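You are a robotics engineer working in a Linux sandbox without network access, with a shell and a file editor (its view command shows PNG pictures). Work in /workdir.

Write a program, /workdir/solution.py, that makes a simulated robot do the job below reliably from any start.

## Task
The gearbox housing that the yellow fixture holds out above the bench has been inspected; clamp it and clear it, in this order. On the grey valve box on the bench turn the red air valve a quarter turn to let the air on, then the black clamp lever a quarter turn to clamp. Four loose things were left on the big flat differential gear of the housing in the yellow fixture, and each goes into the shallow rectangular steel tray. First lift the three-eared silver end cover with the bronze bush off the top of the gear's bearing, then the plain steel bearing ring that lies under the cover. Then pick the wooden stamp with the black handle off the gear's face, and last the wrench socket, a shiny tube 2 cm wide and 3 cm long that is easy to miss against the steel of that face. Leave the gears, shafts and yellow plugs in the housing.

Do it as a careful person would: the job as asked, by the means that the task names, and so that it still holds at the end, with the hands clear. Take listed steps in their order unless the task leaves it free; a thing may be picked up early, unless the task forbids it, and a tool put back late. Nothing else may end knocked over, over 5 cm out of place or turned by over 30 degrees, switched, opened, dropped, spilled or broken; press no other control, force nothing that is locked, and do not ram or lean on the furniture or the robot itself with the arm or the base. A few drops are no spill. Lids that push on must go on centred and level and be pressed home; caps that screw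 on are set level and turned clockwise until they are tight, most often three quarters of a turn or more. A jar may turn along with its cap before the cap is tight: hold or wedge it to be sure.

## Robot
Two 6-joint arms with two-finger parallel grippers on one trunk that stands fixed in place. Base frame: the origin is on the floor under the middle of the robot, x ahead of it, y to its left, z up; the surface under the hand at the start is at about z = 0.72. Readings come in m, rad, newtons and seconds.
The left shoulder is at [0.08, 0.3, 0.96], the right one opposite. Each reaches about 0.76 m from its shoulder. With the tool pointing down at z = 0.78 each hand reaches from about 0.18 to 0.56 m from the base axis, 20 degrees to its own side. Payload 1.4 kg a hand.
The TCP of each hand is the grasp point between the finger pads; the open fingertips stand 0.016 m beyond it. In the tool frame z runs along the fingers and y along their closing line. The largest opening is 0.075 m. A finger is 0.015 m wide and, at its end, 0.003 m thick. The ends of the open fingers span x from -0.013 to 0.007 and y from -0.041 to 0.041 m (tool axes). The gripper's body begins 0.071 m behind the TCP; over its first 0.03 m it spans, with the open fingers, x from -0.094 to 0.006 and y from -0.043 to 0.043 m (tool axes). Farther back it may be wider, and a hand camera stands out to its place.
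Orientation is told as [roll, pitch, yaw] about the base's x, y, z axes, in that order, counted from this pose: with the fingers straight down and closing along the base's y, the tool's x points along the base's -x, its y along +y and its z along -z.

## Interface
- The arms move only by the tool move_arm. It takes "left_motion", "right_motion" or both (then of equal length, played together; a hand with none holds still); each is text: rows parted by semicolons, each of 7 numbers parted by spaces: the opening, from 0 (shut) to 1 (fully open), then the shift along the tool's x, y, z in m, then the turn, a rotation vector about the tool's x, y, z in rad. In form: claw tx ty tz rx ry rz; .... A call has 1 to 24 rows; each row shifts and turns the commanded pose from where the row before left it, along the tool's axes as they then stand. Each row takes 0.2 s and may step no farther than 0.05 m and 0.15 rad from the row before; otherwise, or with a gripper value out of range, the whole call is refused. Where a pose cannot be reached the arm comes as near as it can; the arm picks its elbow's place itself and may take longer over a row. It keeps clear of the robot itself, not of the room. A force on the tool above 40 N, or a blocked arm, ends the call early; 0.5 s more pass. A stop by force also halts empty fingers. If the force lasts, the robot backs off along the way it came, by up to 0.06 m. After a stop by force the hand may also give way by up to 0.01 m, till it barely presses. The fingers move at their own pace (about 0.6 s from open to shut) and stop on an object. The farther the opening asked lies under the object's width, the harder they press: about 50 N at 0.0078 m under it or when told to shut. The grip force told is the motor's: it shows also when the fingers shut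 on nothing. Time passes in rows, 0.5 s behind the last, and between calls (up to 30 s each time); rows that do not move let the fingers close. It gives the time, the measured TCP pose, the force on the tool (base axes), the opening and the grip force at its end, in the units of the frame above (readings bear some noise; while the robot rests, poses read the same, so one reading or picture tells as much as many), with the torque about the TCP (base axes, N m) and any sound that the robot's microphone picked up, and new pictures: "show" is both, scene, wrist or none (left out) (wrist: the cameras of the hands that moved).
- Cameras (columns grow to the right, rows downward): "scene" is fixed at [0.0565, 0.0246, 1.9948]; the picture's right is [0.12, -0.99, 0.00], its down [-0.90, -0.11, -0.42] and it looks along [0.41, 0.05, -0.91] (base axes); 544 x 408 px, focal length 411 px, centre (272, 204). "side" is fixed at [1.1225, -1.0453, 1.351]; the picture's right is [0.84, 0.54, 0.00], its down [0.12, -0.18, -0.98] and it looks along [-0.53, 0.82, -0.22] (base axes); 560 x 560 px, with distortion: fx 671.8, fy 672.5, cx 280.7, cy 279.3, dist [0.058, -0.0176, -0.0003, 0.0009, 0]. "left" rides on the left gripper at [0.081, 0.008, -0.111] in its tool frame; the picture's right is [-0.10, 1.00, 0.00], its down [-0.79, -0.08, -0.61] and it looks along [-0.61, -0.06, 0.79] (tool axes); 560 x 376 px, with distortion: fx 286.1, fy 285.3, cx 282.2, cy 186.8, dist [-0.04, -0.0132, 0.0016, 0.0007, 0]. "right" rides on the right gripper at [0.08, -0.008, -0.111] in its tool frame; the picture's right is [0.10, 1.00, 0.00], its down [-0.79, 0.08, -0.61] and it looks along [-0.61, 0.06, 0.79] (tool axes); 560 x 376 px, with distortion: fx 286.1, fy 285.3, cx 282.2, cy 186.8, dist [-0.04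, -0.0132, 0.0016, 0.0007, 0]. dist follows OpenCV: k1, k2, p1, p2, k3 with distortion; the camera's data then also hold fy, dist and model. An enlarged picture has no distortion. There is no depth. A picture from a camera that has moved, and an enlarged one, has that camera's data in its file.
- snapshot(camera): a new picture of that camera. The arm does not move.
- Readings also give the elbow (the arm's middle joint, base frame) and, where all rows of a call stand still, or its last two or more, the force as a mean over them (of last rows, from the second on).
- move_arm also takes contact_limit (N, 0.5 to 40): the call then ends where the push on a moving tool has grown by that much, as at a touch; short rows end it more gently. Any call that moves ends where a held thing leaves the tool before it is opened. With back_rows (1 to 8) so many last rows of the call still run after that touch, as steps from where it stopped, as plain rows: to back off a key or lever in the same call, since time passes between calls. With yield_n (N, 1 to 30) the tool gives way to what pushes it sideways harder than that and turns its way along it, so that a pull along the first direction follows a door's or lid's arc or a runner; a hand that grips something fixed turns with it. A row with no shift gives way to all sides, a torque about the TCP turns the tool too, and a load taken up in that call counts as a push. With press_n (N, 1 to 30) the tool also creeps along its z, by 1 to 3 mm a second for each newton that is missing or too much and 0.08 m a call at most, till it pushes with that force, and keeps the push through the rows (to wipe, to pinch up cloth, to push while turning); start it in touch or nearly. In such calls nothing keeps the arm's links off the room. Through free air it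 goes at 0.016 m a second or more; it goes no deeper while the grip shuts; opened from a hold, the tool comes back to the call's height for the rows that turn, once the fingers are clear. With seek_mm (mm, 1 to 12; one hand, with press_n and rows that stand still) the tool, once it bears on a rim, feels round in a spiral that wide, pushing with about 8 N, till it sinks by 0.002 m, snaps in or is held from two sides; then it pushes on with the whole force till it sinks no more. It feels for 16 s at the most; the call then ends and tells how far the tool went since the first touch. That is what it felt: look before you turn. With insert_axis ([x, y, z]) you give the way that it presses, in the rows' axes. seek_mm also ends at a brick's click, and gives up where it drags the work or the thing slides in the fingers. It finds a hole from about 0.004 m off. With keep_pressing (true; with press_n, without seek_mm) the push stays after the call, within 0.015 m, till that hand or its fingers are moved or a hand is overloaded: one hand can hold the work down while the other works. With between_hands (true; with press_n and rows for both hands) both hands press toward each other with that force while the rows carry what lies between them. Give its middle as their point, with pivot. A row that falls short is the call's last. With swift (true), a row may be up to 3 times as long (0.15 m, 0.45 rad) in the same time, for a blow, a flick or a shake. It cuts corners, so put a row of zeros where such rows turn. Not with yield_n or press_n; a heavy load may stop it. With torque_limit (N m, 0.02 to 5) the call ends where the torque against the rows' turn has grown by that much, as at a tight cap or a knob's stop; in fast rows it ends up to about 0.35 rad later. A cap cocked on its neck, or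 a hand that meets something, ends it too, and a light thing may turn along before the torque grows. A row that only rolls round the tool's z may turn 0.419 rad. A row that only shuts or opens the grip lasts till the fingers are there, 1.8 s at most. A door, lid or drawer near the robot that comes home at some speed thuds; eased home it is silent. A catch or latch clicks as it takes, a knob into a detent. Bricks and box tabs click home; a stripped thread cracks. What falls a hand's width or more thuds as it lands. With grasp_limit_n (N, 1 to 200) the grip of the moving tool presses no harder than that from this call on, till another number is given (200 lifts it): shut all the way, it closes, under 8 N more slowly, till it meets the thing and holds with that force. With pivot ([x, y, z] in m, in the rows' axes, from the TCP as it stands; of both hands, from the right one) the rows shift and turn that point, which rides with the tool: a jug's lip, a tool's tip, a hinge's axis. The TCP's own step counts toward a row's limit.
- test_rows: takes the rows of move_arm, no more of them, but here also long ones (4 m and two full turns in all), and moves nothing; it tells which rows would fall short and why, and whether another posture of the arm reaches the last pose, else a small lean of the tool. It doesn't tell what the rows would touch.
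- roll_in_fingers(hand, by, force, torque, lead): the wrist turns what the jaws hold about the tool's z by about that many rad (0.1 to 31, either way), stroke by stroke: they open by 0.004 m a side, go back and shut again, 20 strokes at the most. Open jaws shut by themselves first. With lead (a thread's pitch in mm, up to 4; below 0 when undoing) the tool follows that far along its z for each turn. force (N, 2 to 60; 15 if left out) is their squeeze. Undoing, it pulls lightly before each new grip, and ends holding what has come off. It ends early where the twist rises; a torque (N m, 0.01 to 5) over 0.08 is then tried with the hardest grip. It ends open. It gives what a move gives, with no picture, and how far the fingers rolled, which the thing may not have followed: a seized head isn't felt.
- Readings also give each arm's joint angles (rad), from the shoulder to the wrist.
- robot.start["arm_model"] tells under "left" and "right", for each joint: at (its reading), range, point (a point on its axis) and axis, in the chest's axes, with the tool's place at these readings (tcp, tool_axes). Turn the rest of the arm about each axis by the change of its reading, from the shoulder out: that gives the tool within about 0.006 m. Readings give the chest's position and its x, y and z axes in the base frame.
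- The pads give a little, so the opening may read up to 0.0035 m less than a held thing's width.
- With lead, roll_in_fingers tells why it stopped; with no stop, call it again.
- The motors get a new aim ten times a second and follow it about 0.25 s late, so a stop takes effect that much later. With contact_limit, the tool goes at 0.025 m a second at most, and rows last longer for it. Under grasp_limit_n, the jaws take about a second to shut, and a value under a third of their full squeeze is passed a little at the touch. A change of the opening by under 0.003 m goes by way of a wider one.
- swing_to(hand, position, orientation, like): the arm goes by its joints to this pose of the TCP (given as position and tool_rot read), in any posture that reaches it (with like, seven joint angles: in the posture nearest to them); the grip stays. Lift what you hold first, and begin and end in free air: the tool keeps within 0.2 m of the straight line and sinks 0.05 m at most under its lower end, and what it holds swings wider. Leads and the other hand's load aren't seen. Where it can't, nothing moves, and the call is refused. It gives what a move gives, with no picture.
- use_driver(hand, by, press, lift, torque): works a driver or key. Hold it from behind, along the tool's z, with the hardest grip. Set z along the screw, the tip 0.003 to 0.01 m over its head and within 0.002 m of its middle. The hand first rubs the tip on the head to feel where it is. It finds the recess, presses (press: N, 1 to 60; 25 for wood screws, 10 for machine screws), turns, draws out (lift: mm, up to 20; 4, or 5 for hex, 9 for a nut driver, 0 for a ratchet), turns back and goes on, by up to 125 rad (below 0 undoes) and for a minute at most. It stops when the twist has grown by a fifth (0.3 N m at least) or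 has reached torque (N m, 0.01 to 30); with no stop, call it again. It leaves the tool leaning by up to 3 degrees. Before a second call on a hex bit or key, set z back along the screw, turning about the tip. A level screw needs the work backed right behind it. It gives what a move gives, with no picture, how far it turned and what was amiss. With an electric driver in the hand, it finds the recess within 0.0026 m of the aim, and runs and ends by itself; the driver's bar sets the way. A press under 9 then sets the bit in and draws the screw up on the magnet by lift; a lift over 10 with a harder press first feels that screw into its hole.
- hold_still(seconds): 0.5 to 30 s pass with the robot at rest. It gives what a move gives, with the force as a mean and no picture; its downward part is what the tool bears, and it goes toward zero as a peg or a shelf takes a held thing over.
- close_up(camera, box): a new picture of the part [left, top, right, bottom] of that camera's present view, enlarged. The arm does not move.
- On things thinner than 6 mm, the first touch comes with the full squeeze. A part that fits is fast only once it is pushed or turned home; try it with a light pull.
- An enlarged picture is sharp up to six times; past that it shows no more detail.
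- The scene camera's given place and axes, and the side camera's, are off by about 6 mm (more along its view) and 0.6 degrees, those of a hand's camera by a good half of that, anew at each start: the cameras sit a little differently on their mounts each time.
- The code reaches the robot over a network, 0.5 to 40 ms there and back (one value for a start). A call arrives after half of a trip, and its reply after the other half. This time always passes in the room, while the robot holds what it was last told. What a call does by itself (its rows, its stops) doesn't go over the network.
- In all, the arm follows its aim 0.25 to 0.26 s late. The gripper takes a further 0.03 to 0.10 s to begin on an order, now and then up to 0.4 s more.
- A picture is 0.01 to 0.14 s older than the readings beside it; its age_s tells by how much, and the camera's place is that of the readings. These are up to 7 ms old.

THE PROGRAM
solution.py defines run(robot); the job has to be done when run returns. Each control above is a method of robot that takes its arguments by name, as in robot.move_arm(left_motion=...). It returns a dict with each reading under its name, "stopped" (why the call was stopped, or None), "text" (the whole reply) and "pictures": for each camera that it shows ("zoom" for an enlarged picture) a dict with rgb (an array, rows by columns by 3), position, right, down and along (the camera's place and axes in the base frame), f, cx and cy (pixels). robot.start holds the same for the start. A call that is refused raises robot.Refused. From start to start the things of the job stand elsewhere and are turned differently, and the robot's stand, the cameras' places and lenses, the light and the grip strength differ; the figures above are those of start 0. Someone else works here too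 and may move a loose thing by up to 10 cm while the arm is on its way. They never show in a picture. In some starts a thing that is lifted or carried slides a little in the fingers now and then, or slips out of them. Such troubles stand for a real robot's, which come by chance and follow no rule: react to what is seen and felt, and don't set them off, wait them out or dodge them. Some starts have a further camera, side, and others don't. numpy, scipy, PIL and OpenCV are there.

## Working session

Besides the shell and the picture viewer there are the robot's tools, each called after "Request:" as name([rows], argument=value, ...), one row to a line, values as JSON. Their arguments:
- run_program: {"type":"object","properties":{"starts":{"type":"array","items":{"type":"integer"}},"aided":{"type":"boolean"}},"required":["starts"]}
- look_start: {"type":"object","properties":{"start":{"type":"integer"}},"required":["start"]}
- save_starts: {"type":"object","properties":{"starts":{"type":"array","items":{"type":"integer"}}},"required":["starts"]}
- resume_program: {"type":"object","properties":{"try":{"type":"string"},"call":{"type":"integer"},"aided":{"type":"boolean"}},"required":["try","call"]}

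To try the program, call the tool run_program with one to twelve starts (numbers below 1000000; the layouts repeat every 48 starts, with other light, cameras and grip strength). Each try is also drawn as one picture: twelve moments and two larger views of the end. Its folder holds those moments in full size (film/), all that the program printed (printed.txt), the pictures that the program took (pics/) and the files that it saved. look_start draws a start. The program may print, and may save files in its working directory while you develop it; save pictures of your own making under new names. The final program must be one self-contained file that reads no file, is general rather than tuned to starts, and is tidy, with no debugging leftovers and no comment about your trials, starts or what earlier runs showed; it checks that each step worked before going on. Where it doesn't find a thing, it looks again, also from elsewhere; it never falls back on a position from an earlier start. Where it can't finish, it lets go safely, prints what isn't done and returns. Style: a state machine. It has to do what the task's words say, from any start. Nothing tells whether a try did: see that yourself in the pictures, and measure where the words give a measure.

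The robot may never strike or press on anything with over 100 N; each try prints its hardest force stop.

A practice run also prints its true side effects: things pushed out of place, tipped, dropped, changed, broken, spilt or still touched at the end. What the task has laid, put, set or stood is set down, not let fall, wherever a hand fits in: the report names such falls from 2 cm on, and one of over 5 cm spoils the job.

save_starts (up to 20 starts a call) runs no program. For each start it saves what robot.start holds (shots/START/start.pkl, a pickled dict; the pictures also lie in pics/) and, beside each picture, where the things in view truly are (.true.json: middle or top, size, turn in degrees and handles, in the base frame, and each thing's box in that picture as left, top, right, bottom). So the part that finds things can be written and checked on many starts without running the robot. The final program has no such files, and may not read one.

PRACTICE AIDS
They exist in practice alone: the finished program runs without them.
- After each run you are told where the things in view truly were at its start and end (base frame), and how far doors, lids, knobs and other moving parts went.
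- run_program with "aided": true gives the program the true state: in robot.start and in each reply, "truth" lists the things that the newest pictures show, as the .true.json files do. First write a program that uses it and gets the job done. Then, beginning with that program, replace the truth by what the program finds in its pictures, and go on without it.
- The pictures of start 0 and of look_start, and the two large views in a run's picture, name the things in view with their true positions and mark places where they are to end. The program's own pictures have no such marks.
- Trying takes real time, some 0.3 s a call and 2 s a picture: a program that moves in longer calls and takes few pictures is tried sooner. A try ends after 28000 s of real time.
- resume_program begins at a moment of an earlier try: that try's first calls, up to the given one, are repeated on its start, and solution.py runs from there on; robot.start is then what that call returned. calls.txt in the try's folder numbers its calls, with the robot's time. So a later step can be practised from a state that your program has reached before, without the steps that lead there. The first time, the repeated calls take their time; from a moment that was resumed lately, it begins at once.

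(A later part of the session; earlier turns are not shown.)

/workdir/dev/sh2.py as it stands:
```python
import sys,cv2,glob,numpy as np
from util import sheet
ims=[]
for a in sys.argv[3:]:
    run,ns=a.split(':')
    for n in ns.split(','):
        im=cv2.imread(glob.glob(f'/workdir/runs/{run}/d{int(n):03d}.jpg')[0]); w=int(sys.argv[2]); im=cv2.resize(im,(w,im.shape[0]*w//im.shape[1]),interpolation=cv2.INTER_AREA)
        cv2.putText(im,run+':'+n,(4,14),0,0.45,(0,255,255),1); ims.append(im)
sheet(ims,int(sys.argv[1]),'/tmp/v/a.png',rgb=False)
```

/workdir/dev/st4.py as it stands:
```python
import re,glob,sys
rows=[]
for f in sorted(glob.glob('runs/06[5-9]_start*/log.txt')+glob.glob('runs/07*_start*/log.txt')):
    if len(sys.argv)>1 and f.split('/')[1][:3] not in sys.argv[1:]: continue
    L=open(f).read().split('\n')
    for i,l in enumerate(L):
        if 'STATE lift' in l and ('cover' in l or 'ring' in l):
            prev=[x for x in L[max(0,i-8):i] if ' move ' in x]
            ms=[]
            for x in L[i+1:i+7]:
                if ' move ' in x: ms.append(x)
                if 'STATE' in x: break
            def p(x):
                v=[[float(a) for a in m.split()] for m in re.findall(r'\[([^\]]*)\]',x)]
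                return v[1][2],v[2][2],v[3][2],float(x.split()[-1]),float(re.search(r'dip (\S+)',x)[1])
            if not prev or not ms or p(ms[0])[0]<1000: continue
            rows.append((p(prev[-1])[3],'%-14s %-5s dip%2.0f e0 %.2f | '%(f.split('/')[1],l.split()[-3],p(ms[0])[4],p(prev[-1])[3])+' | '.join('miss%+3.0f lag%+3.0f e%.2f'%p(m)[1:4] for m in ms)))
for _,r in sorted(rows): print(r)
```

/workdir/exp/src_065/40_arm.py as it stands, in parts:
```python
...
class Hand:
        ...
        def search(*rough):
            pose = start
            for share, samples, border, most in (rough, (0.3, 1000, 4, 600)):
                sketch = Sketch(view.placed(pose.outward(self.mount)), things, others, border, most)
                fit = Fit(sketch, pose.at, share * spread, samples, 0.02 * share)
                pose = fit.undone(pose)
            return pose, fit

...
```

```bash
cd /workdir && python dev/st4.py 066 067 | cut -c1-170; grep -n "STATE lift bearing" -A14 runs/067_start6008/log.txt | cut -c1-200 | head -40
```

```text
066_start6004  cover dip 5 e0 0.53 | miss+33 lag+20 e0.40 | miss+10 lag+30 e0.51 | miss +8 lag+39 e0.39 | miss-14 lag+25 e1.44
066_start6033  ring  dip 9 e0 0.54 | miss +5 lag+14 e0.53 | miss +6 lag+20 e1.39
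067_start6031  cover dip 8 e0 0.54 | miss+20 lag+10 e0.51 | miss+16 lag+26 e0.48 | miss +7 lag+33 e0.52 | miss-15 lag+18 e1.50
067_start6016  cover dip 7 e0 0.56 | miss+20 lag +7 e0.52 | miss+19 lag+26 e0.50 | miss +6 lag+31 e0.49 | miss -8 lag+23 e1.50
067_start6042  cover dip 8 e0 0.56 | miss+18 lag +4 e0.45 | miss+20 lag+22 e0.47 | miss +7 lag+27 e0.48 | miss -6 lag+21 e1.50
066_start6021  cover dip 7 e0 0.58 | miss+21 lag+14 e0.55 | miss+16 lag+29 e0.52 | miss -5 lag+23 e0.45 | miss -4 lag+19 e1.52
067_start6025  cover dip 8 e0 0.59 | miss+19 lag+11 e0.43 | miss +9 lag+19 e0.42 | miss +2 lag+22 e1.53
066_start13    ring  dip22 e0 0.60 | miss+18 lag +7 e0.52 | miss+13 lag+15 e0.47 | miss +8 lag+18 e0.49 | miss -8 lag+10 e1.27
066_start6007  ring  dip21 e0 0.61 | miss+19 lag+18 e0.55 | miss +0 lag+20 e0.52 | miss -9 lag+10 e1.29
066_start6033  cover dip 3 e0 0.62 | miss+24 lag +6 e0.48 | miss+16 lag+26 e0.53 | miss +1 lag+32 e0.52 | miss -5 lag+27 e1.42
067_start6035  ring  dip16 e0 0.62 | miss +8 lag+12 e0.47 | miss +4 lag+16 e1.39
067_start6019  ring  dip17 e0 0.62 | miss+14 lag+10 e0.46 | miss +8 lag+18 e0.40 | miss -7 lag+10 e1.25
066_start6040  cover dip16 e0 0.63 | miss+18 lag +7 e0.41 | miss+18 lag+23 e0.48 | miss -5 lag+16 e0.48 | miss +3 lag+19 e1.53
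067_start6015  cover dip 7 e0 0.64 | miss+15 lag +7 e0.48 | miss+17 lag+22 e0.48 | miss -0 lag+19 e0.43 | miss +1 lag+21 e1.53
066_start6010  ring  dip12 e0 0.64 | miss+10 lag +4 e0.46 | miss +9 lag+11 e0.46 | miss -3 lag +8 e1.57
067_start6031  ring  dip14 e0 0.64 | miss+16 lag+14 e0.55 | miss +6 lag+19 e0.52 | miss -8 lag+11 e1.40
067_start6046  cover dip14 e0 0.65 | miss+20 lag+17 e0.50 | miss +5 lag+24 e0.44 | miss -6 lag+18 e1.44
067_start6016  ring  dip14 e0 0.65 | miss+12 lag +7 e0.50 | miss +9 lag+16 e0.51 | miss -4 lag+12 e1.39
066_start6045  cover dip 8 e0 0.65 | miss+19 lag+11 e0.49 | miss+12 lag+25 e0.47 | miss -2 lag+26 e0.47 | miss -6 lag+20 e1.45
067_start6015  ring  dip14 e0 0.65 | miss +6 lag +5 e0.45 | miss +3 lag +8 e1.38
066_start13    cover dip15 e0 0.66 | miss+18 lag +8 e0.49 | miss+18 lag+22 e0.47 | miss+12 lag+30 e0.53 | miss -2 lag+25 e0.49 | miss -6 lag+19 e1.50
067_start6046  ring  dip10 e0 0.66 | miss+14 lag+12 e0.49 | miss -3 lag+11 e0.35 | miss -4 lag +7 e1.55
067_start6008  ring  dip29 e0 0.66 | miss-13 lag-16 e0.40 | miss+21 lag +6 e1.23
066_start19    cover dip12 e0 0.67 | miss +4 lag -1 e0.40 | miss+22 lag+21 e1.52
067_start6037  ring  dip24 e0 0.67 | miss +9 lag +7 e0.43 | miss -4 lag +3 e1.20
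067_start6037  cover dip20 e0 0.68 | miss+20 lag+17 e0.50 | miss +6 lag+24 e0.47 | miss-10 lag+14 e1.36
067_start6019  cover dip12 e0 0.68 | miss+17 lag+12 e0.42 | miss+17 lag+28 e0.41 | miss +4 lag+31 e0.48 | miss-11 lag+20 e1.47
066_start6002  cover dip10 e0 0.68 | miss+19 lag+12 e0.53 | miss+13 lag+24 e0.48 | miss+12 lag+34 e0.51 | miss -7 lag+26 e0.48 | miss -2 lag+24 e1.52
066_start6045  ring  dip12 e0 0.68 | miss+15 lag+13 e0.52 | miss +1 lag+14 e0.46 | miss -4 lag+10 e1.44
067_start6023  ring  dip12 e0 0.68 | miss +8 lag +3 e0.44 | miss +2 lag +6 e1.53
067_start6042  ring  dip14 e0 0.68 | miss+16 lag+10 e0.52 | miss +5 lag+13 e0.47 | miss -4 lag+10 e1.38
067_start6020  cover dip 8 e0 0.69 | miss+20 lag+12 e0.51 | miss+17 lag+28 e0.50 | miss -1 lag+26 e0.45 | miss -6 lag+20 e1.47
067_start6020  ring  dip12 e0 0.69 | miss+19 lag+13 e0.49 | miss +8 lag+20 e0.50 | miss-11 lag+10 e1.42
066_start6004  ring  dip 8 e0 0.69 | miss+28 lag+22 e0.44 | miss -7 lag+15 e0.51 | miss +5 lag+20 e1.47
066_start6014  ring  dip12 e0 0.69 | miss +6 lag +8 e0.53 | miss +3 lag+11 e1.41
067_start6025  ring  dip14 e0 0.71 | miss+15 lag +7 e0.52 | miss+10 lag+17 e0.53 | miss +2 lag+19 e0.53 | miss -6 lag+12 e1.41
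066_start6027  cover dip16 e0 0.71 | miss+18 lag +9 e0.49 | miss+15 lag+23 e0.44 | miss +8 lag+29 e0.53 | miss-10 lag+18 e1.42
067_start6035  cover dip10 e0 0.72 | miss+20 lag+12 e0.48 | miss+11 lag+24 e0.50 | miss -5 lag+20 e0.55 | miss+10 lag+31 e1.56
066_start6002  ring  dip14 e0 0.72 | miss+12 lag+11 e0.51 | miss -4 lag +7 e0.41 | miss +7 lag+14 e1.44
066_start6010  cover dip14 e0 0.73 | miss+19 lag+14 e0.47 | miss +9 lag+22 e0.46 | miss -3 lag+20 e1.48
067_start6023  cover dip14 e0 0.73 | miss+19 lag+11 e0.43 | miss +8 lag+18 e0.37 | miss -2 lag+16 e1.46
066_start6027  ring  dip12 e0 0.75 | miss +8 lag +5 e0.55 | miss +2 lag +7 e1.50
066_start6014  cover dip 7 e0 0.75 | miss+19 lag+15 e0.53 | miss +9 lag+24 e0.46 | miss -2 lag+22 e1.49
066_start6040  ring  dip12 e0 0.76 | miss+10 lag +4 e0.51 | miss+10 lag+15 e0.54 | miss +2 lag+17 e0.53 | miss -9 lag +7 e1.54
066_start6021  ring  dip12 e0 0.76 | miss+13 lag +9 e0.57 | miss +6 lag+14 e0.52 | miss -5 lag+10 e1.40
066_start6007  cover dip12 e0 0.78 | miss+19 lag+14 e0.59 | miss +9 lag+23 e0.51 | miss -7 lag+16 e1.45
067_start6008  cover dip19 e0 0.88 | miss+18 lag+13 e0.66 | miss +6 lag+20 e0.61 | miss-12 lag +8 e1.31
180:[202.5] STATE lift bearing ring real 254
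181-[203.9]   move [ 570.7  235.2 1230.5] dip 29 miss [ -3.5  -0.  -12.9] lag [ -0.1   2.2 -16. ] w 65.2 elbow 0.396
182-[207.6]   move [ 350.1  264.8 1270. ] dip 25 miss [ 5.3 -0.4 21. ] lag [2.2 2.1 6.5] w 65.2 elbow 1.232
183-[207.6] STATE carry bearing ring real 262
184-[207.6]     TRUTH bearing outer ring [ 327.  275. 1301.] -111.0 tilt 7 [1.287, 1.314]
185-[207.6]     TRUTH inspection stamp [ 494.  198. 1195.] -70.0 tilt 14 [1.157, 1.233]
186-[207.6]   seek steel drip tray [] at [ 316.5 -184.6  720. ] yaw 18 moved [10.2  3.   0. ] e 0.51 t 0.00
187-[207.6]     TRUTH bearing outer ring [ 329.  275. 1295.] -111.0 tilt 6 [1.282, 1.308]
188-[207.6]   seek steel drip tray [38] at [ 306.3 -187.6  720. ] yaw 18 moved [-10.2  -3.    0. ] e 0.54 t 0.00
189-[207.6] STATE lay_down bearing ring real 265
190-[207.6]   plan_place [ 305.9 -124.8  741.3] [-80.1  40.    0. ] gap 10.2 local [18. 56.  4.]
191-[215.0]   heard heard: thud
192-[215.0]   STOP stopped in row 19 (left hand): the held thing left the tool; the commanded pose is now the measured one
193-[215.0] TROUBLE the left arm stopped in row 19 (left hand): the held thing left the tool; the commanded pose is now the measured one
194-[215.0] STATE recover bearing ring real 284
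--
225:[253.1] STATE lift bearing ring real 334
226-[254.7]   move [312.6 296.  767.1] dip 78 miss [0.2 1.2 2.6] lag [1.1 1.5 2.5] w 8.3 elbow 2.571
227-[256.6]   move [303.9 300.4 873.3] dip 78 miss [ 3.4 -1.9  2.6] lag [ 4.4 -0.7  5.8] w 8.3 elbow 2.402
228-[256.6] STATE lay_down bearing ring real 337
229-[256.6]   plan_place [ 288.8 -134.8  743.1] [-65.1  76.    0.5] gap 32.6 local [-30.  48.   4.]
230-[267.4]   move [264.3 -96.9 880. ] dip 82 miss [-7.1 -1.9 -4.6] lag [-2.9 -2.7  0.4] w 8.3 elbow 1.278
231-[267.4]     TRUTH bearing outer ring [ 252. -107.  862.] -152.0 tilt 4 [0.851, 0.872]
232-[267.4]   register tray 47 e 0.57 off [17.8 33.9 -1.5] [ 2.1  9.6 -0.6] change [1.6 1.4 1.4] [ 0.5 -0.  -0. ] q [-1.6  0.4 -0.2  9.3 -2.5 -0.6] [28.8 -4.3  3.6]
233-[267.4]   seek steel drip tray [] at [ 303.8 -188.6  720. ] yaw 18 moved [-2.6 -1.   0. ] e 0.45 t 0.00
234-[270.4]   move [ 288.8 -134.8  823.1] dip 76 miss [-0.  -3.8 -1.6] lag [-3.2 -6.3  0.3] w 8.3 elbow 1.248
235-[270.4]     TRUTH bearing outer ring [ 268. -144.  801.] -152.0 tilt 1 [0.792, 0.81]
236-[270.4]   register tray 48 e 0.54 off [17.8 35.5 -2.5] [ 3.1 10.2 -1. ] change [-1.1  0.9  2. ] [ 1.1  0.5 -0.4] q [-1.6  0.3 -0.2 10.  -3.6 -0.3] [31.4 -4.4  4.6]
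237-[270.4]   seek steel drip tray [] at [ 306.  -187.9  720. ] yaw 18 moved [-0.4 -0.3  0. ] e 0.52 t 0.00
238-[273.2]   move [ 288.8 -134.8  803.1] dip 76 miss [-0.3  5.8 -2.5] lag [-3.1 -0.5 -2.6] w 8.3 elbow 1.279
239-[274.9]   move [ 288.8 -134.8  772.3] dip 76 miss [ 1.   0.3 -0.8] lag [-2.  -0.2 -3.8] w 8.3 elbow 1.353
```

```bash
cd /workdir && grep -n "STATE\|TROUBLE\|TRUTH socket\|odd_spot\|recognise\|heard" runs/067_start6020/log.txt | cut -c1-170 | tail -60
```

```text
241:[276.8] STATE close_in bearing ring real 419
248:[287.4] STATE lift bearing ring real 426
252:[293.5] STATE carry bearing ring real 431
256:[293.5] STATE lay_down bearing ring real 435
269:[319.6] STATE check_laid bearing ring real 466
275:[322.6] STATE view_gear stamp real 471
278:[329.4]   odd_spot [ 624.5  343.3 1161. ] 2.34
282:[332.9] STATE choose_grip stamp real 483
284:[332.9] STATE approach stamp real 502
293:[346.2] STATE close_in stamp real 513
300:[359.6] STATE lift stamp real 519
303:[364.1] STATE carry stamp real 523
307:[364.1] STATE lay_down stamp real 527
321:[391.5] STATE check_laid stamp real 554
327:[394.5] STATE view_gear socket real 557
329:[401.1]   odd_spot [ 626.5  344.3 1161. ] 2.52
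333:[404.4] STATE choose_grip socket real 565
335:[404.4] STATE approach socket real 581
344:[420.8] STATE close_in socket real 592
351:[432.2] STATE lift socket real 597
354:[437.6] STATE carry socket real 601
355:[437.6]     TRUTH socket [ 457.  305. 1256.] -62.0 tilt 1 [1.242, 1.27]
359:[437.6] STATE lay_down socket real 604
362:[452.3]     TRUTH socket [380. -99. 865.] -134.0 tilt 30 [0.845, 0.885]
373:[466.0] STATE check_laid socket real 634
375:[468.7]     TRUTH socket [ 342. -195.  738.] -141.0 tilt 0 [0.724, 0.752]
379:[468.7] STATE search socket real 637
384:[475.2]   recognise socket 83 spot [ 357.5 -192.   720. ] foot [ 355.  -192.2  719.5] tilt 3 e 0.45
385:[475.2]   recognise socket 84 spot [443.1 -86.5 720. ] foot [468.5 -71.1 719.7] tilt 2 e 0.20
390:[479.4]   recognise socket 87 spot [ 357.5 -192.   720. ] foot [ 355.1 -192.4  719.5] tilt 3 e 0.46
391:[479.4]   recognise socket 88 spot [443.1 -86.5 720. ] foot [468.5 -71.3 719.7] tilt 2 e 0.23
396:[483.0]   recognise socket 91 spot [ 357.5 -192.   720. ] foot [ 355.2 -192.3  719.6] tilt 3 e 0.46
397:[483.0]   recognise socket 92 spot [456.7 -83.1 720. ] foot [468.5 -71.4 719.7] tilt 2 e 0.23
398:[483.0]   recognise socket 93 spot [ 356.6 -186.7  720. ] foot [ 355.1 -192.2  719.6] tilt 2 e 0.47
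399:[483.0] STATE view_astray socket real 654
404:[501.0]   recognise socket 95 spot [ 355.1 -192.2  720. ] foot [ 344.4 -220.9  720.1] tilt 81 e 0.53
406:[501.0] TROUBLE there is no room to take up the socket
407:[501.0] TROUBLE there is no room to take up the socket
408:[501.0] STATE recover socket real 667
409:[501.0] STATE search socket real 667
414:[510.7]   recognise socket 99 spot [ 360.7 -191.3  720. ] foot [ 354.8 -192.1  719.7] tilt 2 e 0.44
415:[510.7]   recognise socket 100 spot [443.1 -86.5 720. ] foot [468.6 -71.4 719.8] tilt 1 e 0.21
420:[514.3]   recognise socket 103 spot [679.3 305.5 720. ] foot [652.6 301.9 720. ] tilt 86 e 0.27
421:[514.3]   recognise socket 104 spot [ 360.7 -191.3  720. ] foot [ 354.9 -192.2  719.6] tilt 2 e 0.45
422:[514.3]   recognise socket 105 spot [443.1 -86.5 720. ] foot [467.2 -65.4 720. ] tilt 85 e 0.22
427:[519.0]   recognise socket 108 spot [ 360.7 -191.3  720. ] foot [ 354.9 -192.3  719.5] tilt 3 e 0.45
428:[519.0]   recognise socket 109 spot [454.3 -87.3 720. ] foot [468.5 -71.6 719.6] tilt 2 e 0.22
429:[519.0]   recognise socket 110 spot [ 343.4 -217.5  720. ] foot [ 355.  -192.2  719.5] tilt 3 e 0.47
430:[519.0] STATE view_astray socket real 687
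435:[536.8]   recognise socket 112 spot [ 355.  -192.2  720. ] foot [ 360.6 -201.5  720. ] tilt 0 e 0.28
437:[536.8] TROUBLE the socket is not where it was
438:[536.8] STATE recover socket real 697
439:[536.8] STATE search socket real 697
444:[545.1]   recognise socket 116 spot [443.1 -86.5 720. ] foot [467.4 -65.1 720. ] tilt 84 e 0.22
449:[548.0]   recognise socket 119 spot [682.1 310.4 720. ] foot [670.7 302.3 720. ] tilt 87 e 0.33
450:[548.0]   recognise socket 120 spot [443.1 -86.5 720. ] foot [468.5 -71.3 719.8] tilt 1 e 0.22
455:[551.9]   recognise socket 123 spot [ 360.9 -201.4  720. ] foot [ 355.  -192.4  719.6] tilt 3 e 0.45
456:[551.9] STATE view_astray socket real 711
461:[568.9]   recognise socket 125 spot [ 355.  -192.4  720. ] foot [ 337.3 -184.4  720. ] tilt 85 e 0.39
463:[568.9] STATE withdraw  real 722
```

```bash
cd /workdir && sed -n 355,408p runs/067_start6020/log.txt | cut -c1-200; sed -n 456,466p runs/067_start6020/log.txt | cut -c1-200; cd dev && python sh2.py 2 760 067_start6020:79,80,81,95,96,126
```

```text
[437.6]     TRUTH socket [ 457.  305. 1256.] -62.0 tilt 1 [1.242, 1.27]
[437.6]   seek steel drip tray [] at [ 401.6 -115.1  720. ] yaw 1 moved [-1.1 -1.5  0. ] e 0.67 t 0.00
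[437.6]   seek steel drip tray [77] at [ 402.6 -113.4  720. ] yaw 2 moved [1.  1.7 0. ] e 0.57 t 0.00
[437.6]   BARE 0.54
[437.6] STATE lay_down socket real 604
[437.6]   plan_place [ 357.  -189.6  749.3] [-82.  40.   0.] gap 4.1 local [-48. -72.   4.]
[452.3]   move [396.4 -94.4 880. ] dip 46 miss [ 1.1 -1.1 -2.9] lag [-2.7 -1.6 -2.4] w 19.9 elbow 1.71
[452.3]     TRUTH socket [380. -99. 865.] -134.0 tilt 30 [0.845, 0.885]
[452.3]   register tray 78 e 0.74 off [16.7  3.   0. ] [-2.4  1.   1. ] change [-1.5 -0.7 -2.8] [ 0.1  0.2 -0.7] q [ 0.1 -0.3 -0.2  0.7  2.7 -1. ] [11.  -1.6 -0.9]
[452.3]   seek steel drip tray [] at [ 402.5 -113.7  720. ] yaw 2 moved [-0.1 -0.3  0. ] e 0.78 t 0.00
[455.8]   move [ 357.  -189.6  829.3] dip 40 miss [ 1.3 -3.5 -0.3] lag [-1.4 -5.1 -2.7] w 19.9 elbow 1.578
[457.1]   move [ 357.  -189.6  809.3] dip 40 miss [-2.   4.4 -3.2] lag [-3.4 -0.7 -5.9] w 19.9 elbow 1.571
[458.9]   move [ 357.  -189.6  781.1] dip 40 miss [-0.3  2.8 -1.3] lag [-3.7  2.  -7.2] w 19.9 elbow 1.595
[460.4]   move [ 357.  -189.6  753.1] dip 40 miss [ 1.1  1.3 -2.2] lag [-2.6  3.3 -9.4] w 19.9 elbow 1.6
[461.3]   move [ 357.  -189.6  743.3] dip 40 miss [ -2.9   4.3 -11.5] lag [ -2.9   4.2 -11.5] w 20.6 elbow 1.59
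[462.7]   jaws 0.56 0.0414 F [-1.3  3.7  1.9]
[464.8]   move [ 354.9 -174.4  794.1] dip 40 miss [-2.8  3.   4.7] lag [-2.8  3.1  4.8] w 41.4 elbow 1.655
[466.0]   move [ 354.3 -169.8  829.3] dip 40 miss [0.4 0.3 1.3] lag [-2.4  3.4  6.1] w 41.4 elbow 1.679
[466.0] STATE check_laid socket real 634
[468.7]   move [341.  -34.6 880. ] dip 88 miss [ 2.7 -1.4 -9.6] lag [ 0.3  2.  -3.6] w 41.4 elbow 1.1
[468.7]     TRUTH socket [ 342. -195.  738.] -141.0 tilt 0 [0.724, 0.752]
[468.7]   register tray 79 e 0.64 off [15.9  3.1  1.9] [-2.8 -0.2  2. ] change [-0.1 -1.4 -0.2] [-0.1 -0.5  0.8] q [ 0.3 -0.3 -0.3  0.3  2.8 -1.6] [10.2 -0.8 -1.4]
[468.7]   seek steel drip tray [] at [ 402.8 -114.4  720. ] yaw 2 moved [ 0.2 -1.   0. ] e 0.58 t 0.00
[468.7]   seek socket [80] at [ 356.6 -186.7  724. ] yaw -48 moved [0. 0. 0.] e 0.00 t 0.00
[468.7] STATE search socket real 637
[475.2]   move [ 458.5  301.5 1270. ] dip 26 miss [-0.5 -1.8  5.7] lag [-0.3  0.1  2.2] w 41.4 elbow 0.974
[475.2]   seek steel drip tray [] at [ 401.5 -115.4  720. ] yaw 1 moved [-1.1 -2.   0. ] e 0.66 t 0.00
[475.2]   seek steel drip tray [81] at [ 402.5 -113.5  720. ] yaw 1 moved [1.  1.9 0. ] e 0.60 t 0.00
[475.2]   changes 82 2
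[475.2]   recognise socket 83 spot [ 357.5 -192.   720. ] foot [ 355.  -192.2  719.5] tilt 3 e 0.45
[475.2]   recognise socket 84 spot [443.1 -86.5 720. ] foot [468.5 -71.1 719.7] tilt 2 e 0.20
[479.4]   move [ 408.5  111.9 1270. ] dip 26 miss [-0.8 -1.4 -3.5] lag [-1.2 -1.3 -1.3] w 41.4 elbow 0.887
[479.4]   seek steel drip tray [] at [ 401.9 -114.9  720. ] yaw 1 moved [-0.6 -1.3  0. ] e 0.68 t 0.00
[479.4]   seek steel drip tray [85] at [ 402.5 -113.4  720. ] yaw 2 moved [0.5 1.4 0. ] e 0.58 t 0.00
[479.4]   changes 86 2
[479.4]   recognise socket 87 spot [ 357.5 -192.   720. ] foot [ 355.1 -192.4  719.5] tilt 3 e 0.46
[479.4]   recognise socket 88 spot [443.1 -86.5 720. ] foot [468.5 -71.3 719.7] tilt 2 e 0.23
[483.0]   move [ 298.3   -9.3 1270. ] dip 26 miss [ 0.2 -1.7  0.9] lag [-1.  -3.  -0.3] w 41.4 elbow 0.932
[483.0]   seek steel drip tray [] at [ 401.2 -115.3  720. ] yaw 1 moved [-1.3 -1.8  0. ] e 0.57 t 0.00
[483.0]   seek steel drip tray [89] at [ 402.2 -113.7  720. ] yaw 1 moved [1.  1.5 0. ] e 0.52 t 0.00
[483.0]   changes 90 2
[483.0]   recognise socket 91 spot [ 357.5 -192.   720. ] foot [ 355.2 -192.3  719.6] tilt 3 e 0.46
[483.0]   recognise socket 92 spot [456.7 -83.1 720. ] foot [468.5 -71.4 719.7] tilt 2 e 0.23
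[483.0]   recognise socket 93 spot [ 356.6 -186.7  720. ] foot [ 355.1 -192.2  719.6] tilt 2 e 0.47
[483.0] STATE view_astray socket real 654
[493.1]   move [340.7 -34.8 880. ] dip 88 miss [-2.4  3.3 -4.1] lag [-3.4  0.3 -4.3] w 74.4 elbow 1.037
[493.1]   register tray 94 e 0.58 off [16.4  5.1  3. ] [-3.1 -0.4  2. ] change [0.5 2.  0.9] [-0.3 -0.1  0. ] q [ 0.3 -0.4 -0.5  0.5  3.1 -1.6] [ 9.9  0.7 -1.8]
[493.1]   seek steel drip tray [] at [ 402.5 -114.2  720. ] yaw 1 moved [ 0.3 -0.5  0. ] e 0.57 t 0.00
[501.0]   move [ 306.3 -104.9  879.6] dip 70 miss [1.4 0.7 1.1] lag [-2.1  1.1 -3.3] w 74.4 elbow 1.356
[501.0]   recognise socket 95 spot [ 355.1 -192.2  720. ] foot [ 344.4 -220.9  720.1] tilt 81 e 0.53
[501.0]   seek socket [96] at [ 330.8 -223.3  732.5] yaw 28 moved [-0.8  3.   3. ] e 0.54 t 0.00
[501.0] TROUBLE there is no room to take up the socket
[501.0] TROUBLE there is no room to take up the socket
[501.0] STATE recover socket real 667
[551.9] STATE view_astray socket real 711
[561.1]   move [340.8 -34.8 880. ] dip 88 miss [-0.8  0.  -5.6] lag [-2.2 -0.8 -5.6] w 74.4 elbow 1.049
[561.1]   register tray 124 e 0.61 off [16.3  5.6  3.9] [-2.8 -0.4  1.8] change [0.4 0.6 0.6] [0.2 0.1 0.1] q [ 0.2 -0.5 -0.5  0.6  2.8 -1.6] [10.2  1.  -1.6]
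[561.1]   seek steel drip tray [] at [ 402.  -114.4  720. ] yaw 1 moved [-0.3 -0.7  0. ] e 0.61 t 0.00
[568.9]   move [ 306.3 -105.1  879.6] dip 70 miss [-0.1  0.2  1.6] lag [-2.3 -0.7 -4.1] w 74.4 elbow 1.353
[568.9]   recognise socket 125 spot [ 355.  -192.4  720. ] foot [ 337.3 -184.4  720. ] tilt 85 e 0.39
[568.9]   seek socket [126] at [ 338.2 -205.   726.3] yaw 74 moved [ 1.3 -6.7 -3.2] e 0.40 t 0.00
[568.9] STATE withdraw  real 722
[575.4]   move [428.5 301.3 990. ] dip 55 miss [3.5 2.3 6.3] lag [1.3 1.8 2.1] w 74.4 elbow 1.911
[575.4] END real 723
```

View /tmp/v/a.png

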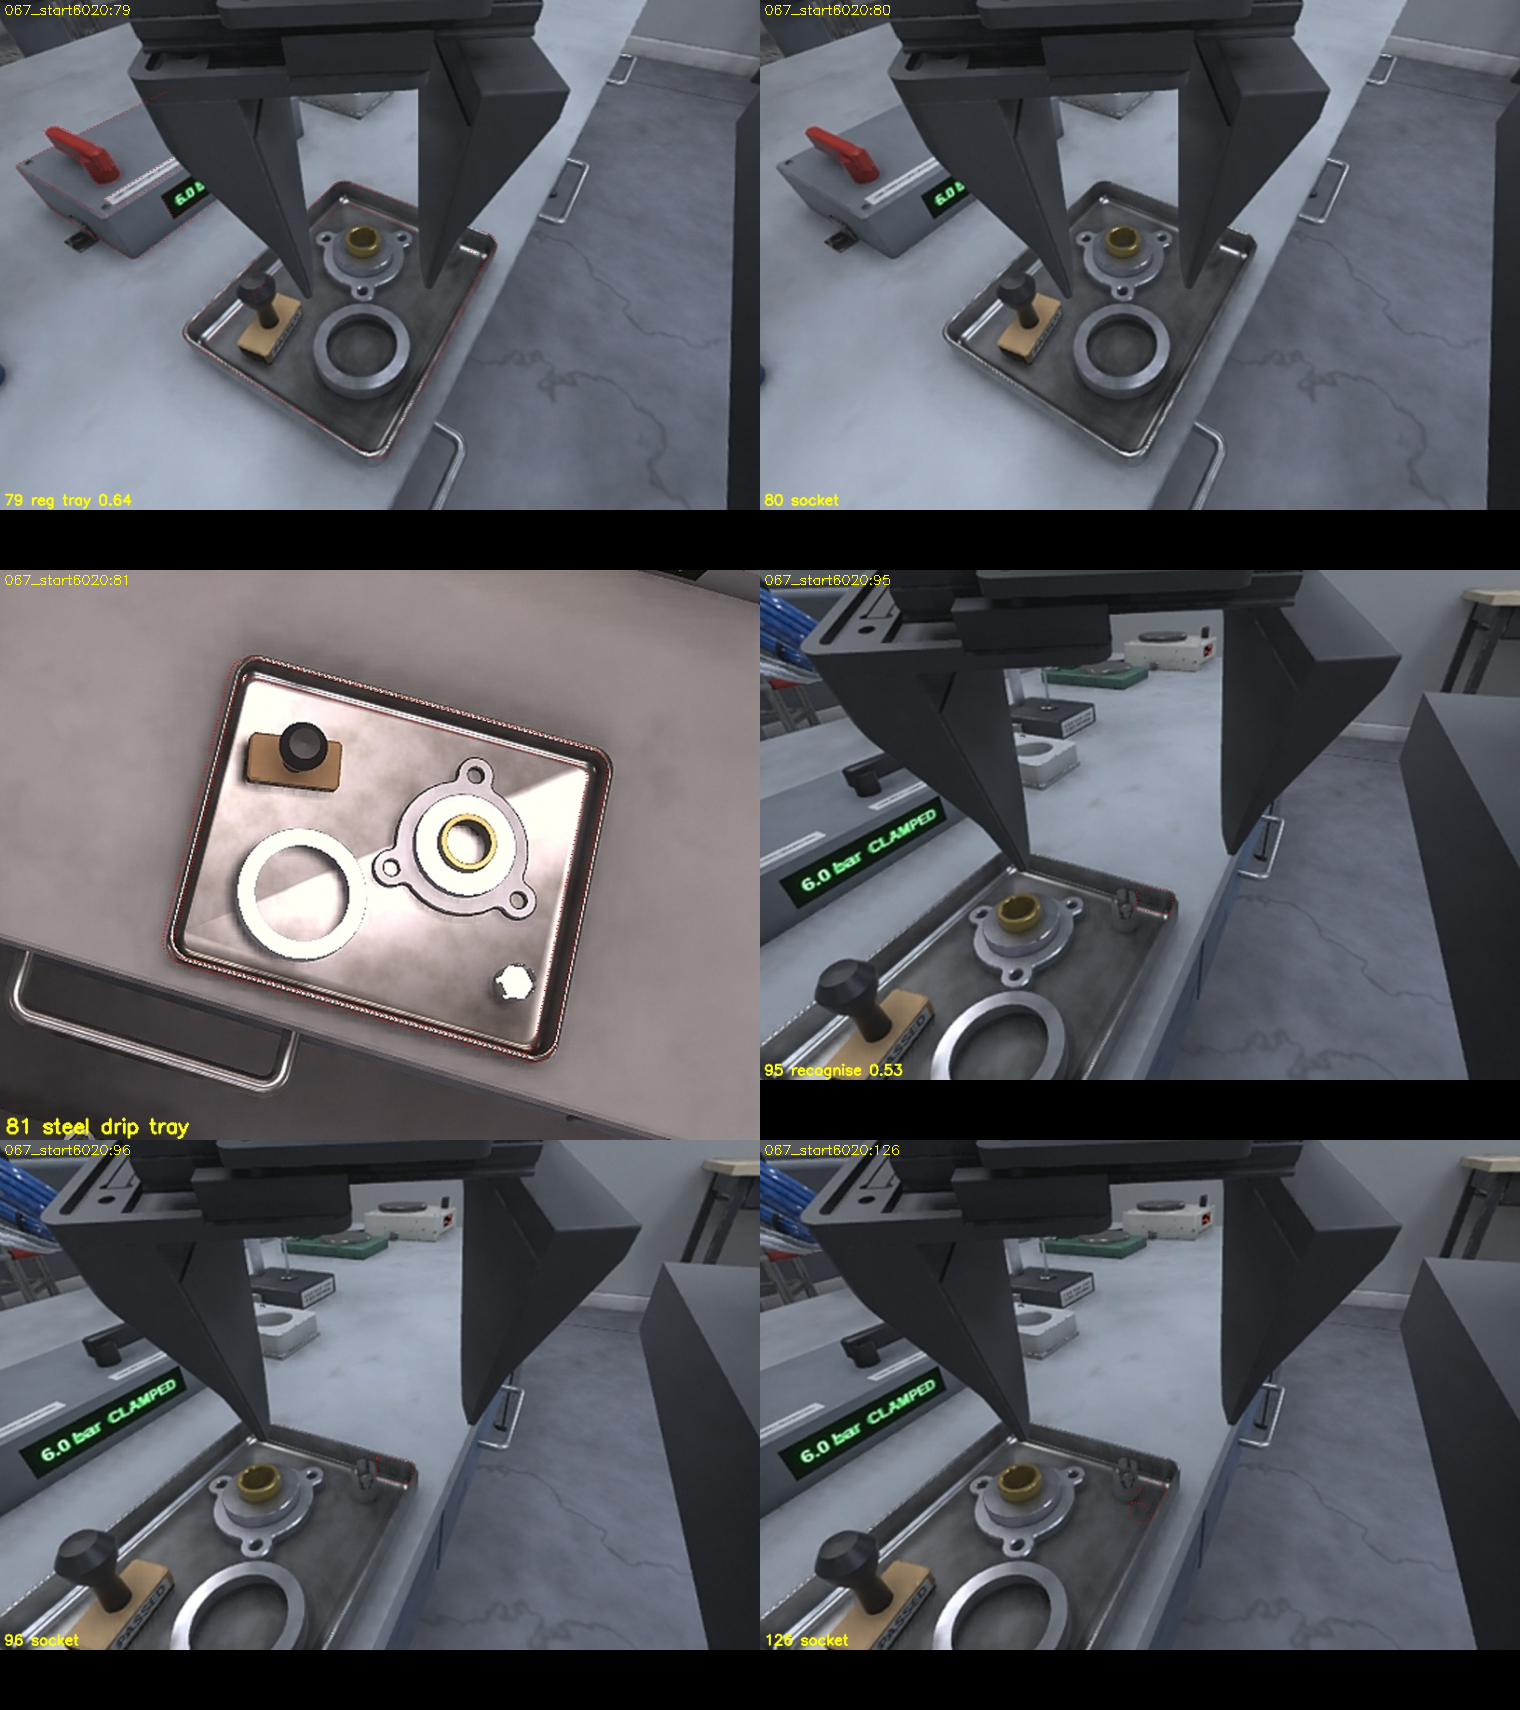

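```bash
cd /workdir && cat > dev/st5.py <<'E'
import re,glob,numpy as np
rows=[];regs=[]
for f in sorted(glob.glob('runs/06[0-9]_start*/log.txt')+glob.glob('runs/07*_start*/log.txt')):
    L=open(f).read().split('\n'); st='';k=0;mv=''
    for i,l in enumerate(L):
        if 'STATE' in l: st=l.split('STATE')[1].split()[0];k=0;part=l.split('STATE')[1].split()[-3]
        if ' move ' in l: mv=l
        if st=='view_gear' and 'seek inspection stamp' in l:
            e,t=map(float,re.search(r' e (\S+) t (\S+)',l).groups()); rows.append((t,e,f.split('/')[1],l[:7]))
        if st=='view_gear' and 'register gear' in l:
            k+=1
            regs.append((float(re.search(r' e (\S+)',l)[1]),k,re.search(r'dip (\S+)',mv)[1],part,f.split('/')[1],l.split('gear')[1].split()[0]))
rows.sort(); print(len(rows)); [print(r) for r in rows[:40]]
print(np.percentile([r[0] for r in rows],[5,10,25,50,75]))
regs.sort(); print(len(regs)); [print(r) for r in regs[:30]]
for d in sorted({r[2] for r in regs if r[1]==2}): print(d,len([r for r in regs if r[1]==2 and r[2]==d]),np.percentile([r[0] for r in regs if r[1]==2 and r[2]==d],[0,5,25,50]))
E
python dev/st5.py
```

```text
238
(0.01, 0.22, '060_start52', '[419.2]')
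(0.01, 0.22, '060_start52', '[468.0]')
(0.01, 0.22, '060_start52', '[572.2]')
(0.01, 0.23, '060_start52', '[322.9]')
(0.01, 0.23, '060_start52', '[621.4]')
(0.01, 0.24, '060_start52', '[261.6]')
(0.01, 0.24, '060_start52', '[371.5]')
(0.01, 0.24, '060_start52', '[523.5]')
(0.01, 0.28, '060_start52', '[419.2]')
(0.01, 0.28, '060_start52', '[523.5]')
(0.01, 0.29, '060_start52', '[261.6]')
(0.01, 0.29, '060_start52', '[371.5]')
(0.01, 0.29, '060_start52', '[523.5]')
(0.01, 0.29, '060_start52', '[621.4]')
(0.01, 0.3, '060_start52', '[261.6]')
(0.01, 0.3, '060_start52', '[322.9]')
(0.01, 0.3, '060_start52', '[419.2]')
(0.01, 0.3, '060_start52', '[468.0]')
(0.01, 0.3, '060_start52', '[572.2]')
(0.01, 0.31, '060_start52', '[572.2]')
(0.01, 0.32, '060_start52', '[371.5]')
(0.01, 0.32, '060_start52', '[468.0]')
(0.01, 0.33, '060_start52', '[322.9]')
(0.01, 0.33, '060_start52', '[621.4]')
(0.12, 0.43, '067_start6008', '[309.9]')
(0.12, 0.43, '067_start6008', '[360.3]')
(0.12, 0.44, '067_start6008', '[321.3]')
(0.12, 0.44, '067_start6008', '[333.2]')
(0.12, 0.44, '067_start6008', '[349.4]')
(0.13, 0.43, '067_start6008', '[341.5]')
(0.13, 0.44, '067_start6008', '[298.4]')
(0.14, 0.45, '067_start6008', '[290.2]')
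(0.15, 0.37, '067_start6008', '[290.2]')
(0.28, 0.54, '067_start6023', '[236.4]')
(0.29, 0.53, '067_start6023', '[162.6]')
(0.3, 0.52, '067_start6023', '[ 98.8]')
(0.31, 0.55, '067_start6023', '[ 98.8]')
(0.32, 0.57, '065_start14', '[ 88.5]')
(0.32, 0.65, '065_start14', '[135.2]')
(0.33, 0.57, '065_start14', '[ 26.1]')
[0.01   0.087  0.5525 0.71   0.75  ]
393
(0.11, 2, '20', 'stamp', '067_start6008', '64')
(0.14, 2, '20', 'stamp', '067_start6008', '58')
(0.16, 2, '20', 'stamp', '067_start6008', '61')
(0.17, 2, '20', 'stamp', '067_start6008', '70')
(0.18, 2, '20', 'stamp', '067_start6008', '67')
(0.18, 2, '20', 'stamp', '067_start6008', '73')
(0.19, 2, '20', 'ring', '066_start6007', '32')
(0.19, 2, '20', 'stamp', '067_start6008', '55')
(0.19, 2, '20', 'stamp', '067_start6008', '76')
(0.22, 2, '16', 'ring', '067_start6025', '34')
(0.25, 1, '26', 'cover', '060_start4017', '31')
(0.25, 2, '20', 'ring', '067_start6046', '34')
(0.26, 1, '30', 'stamp', '067_start6019', '45')
(0.26, 2, '12', 'ring', '060_start52', '109')
(0.26, 2, '12', 'ring', '060_start52', '91')
(0.27, 2, '12', 'ring', '060_start52', '101')
(0.27, 2, '12', 'ring', '060_start52', '117')
(0.28, 1, '26', 'stamp', '067_start6008', '75')
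(0.28, 2, '12', 'ring', '060_start52', '83')
(0.28, 2, '20', 'ring', '066_start13', '34')
(0.28, 2, '20', 'socket', '067_start6019', '57')
(0.29, 1, '26', 'cover', '065_start52', '21')
(0.29, 1, '26', 'stamp', '067_start6008', '63')
(0.29, 1, '26', 'stamp', '067_start6008', '69')
(0.29, 1, '30', 'cover', '065_start52', '12')
(0.3, 1, '26', 'cover', '060_start4017', '48')
(0.3, 1, '26', 'cover', '060_start52', '42')
(0.3, 1, '26', 'stamp', '067_start6008', '57')
(0.3, 1, '26', 'stamp', '067_start6008', '60')
(0.3, 1, '26', 'stamp', '067_start6008', '66')
12 51 [0.26 0.27 0.38 0.41]
16 49 [0.22 0.32 0.37 0.41]
20 93 [0.11 0.18 0.36 0.4 ]
8 2 [0.42   0.4265 0.4525 0.485 ]
```

```bash
cd /workdir/dev && python sh2.py 2 760 067_start6008:51,54,55,64 066_start6007:32 067_start6025:34
```

```text
(no output)
```

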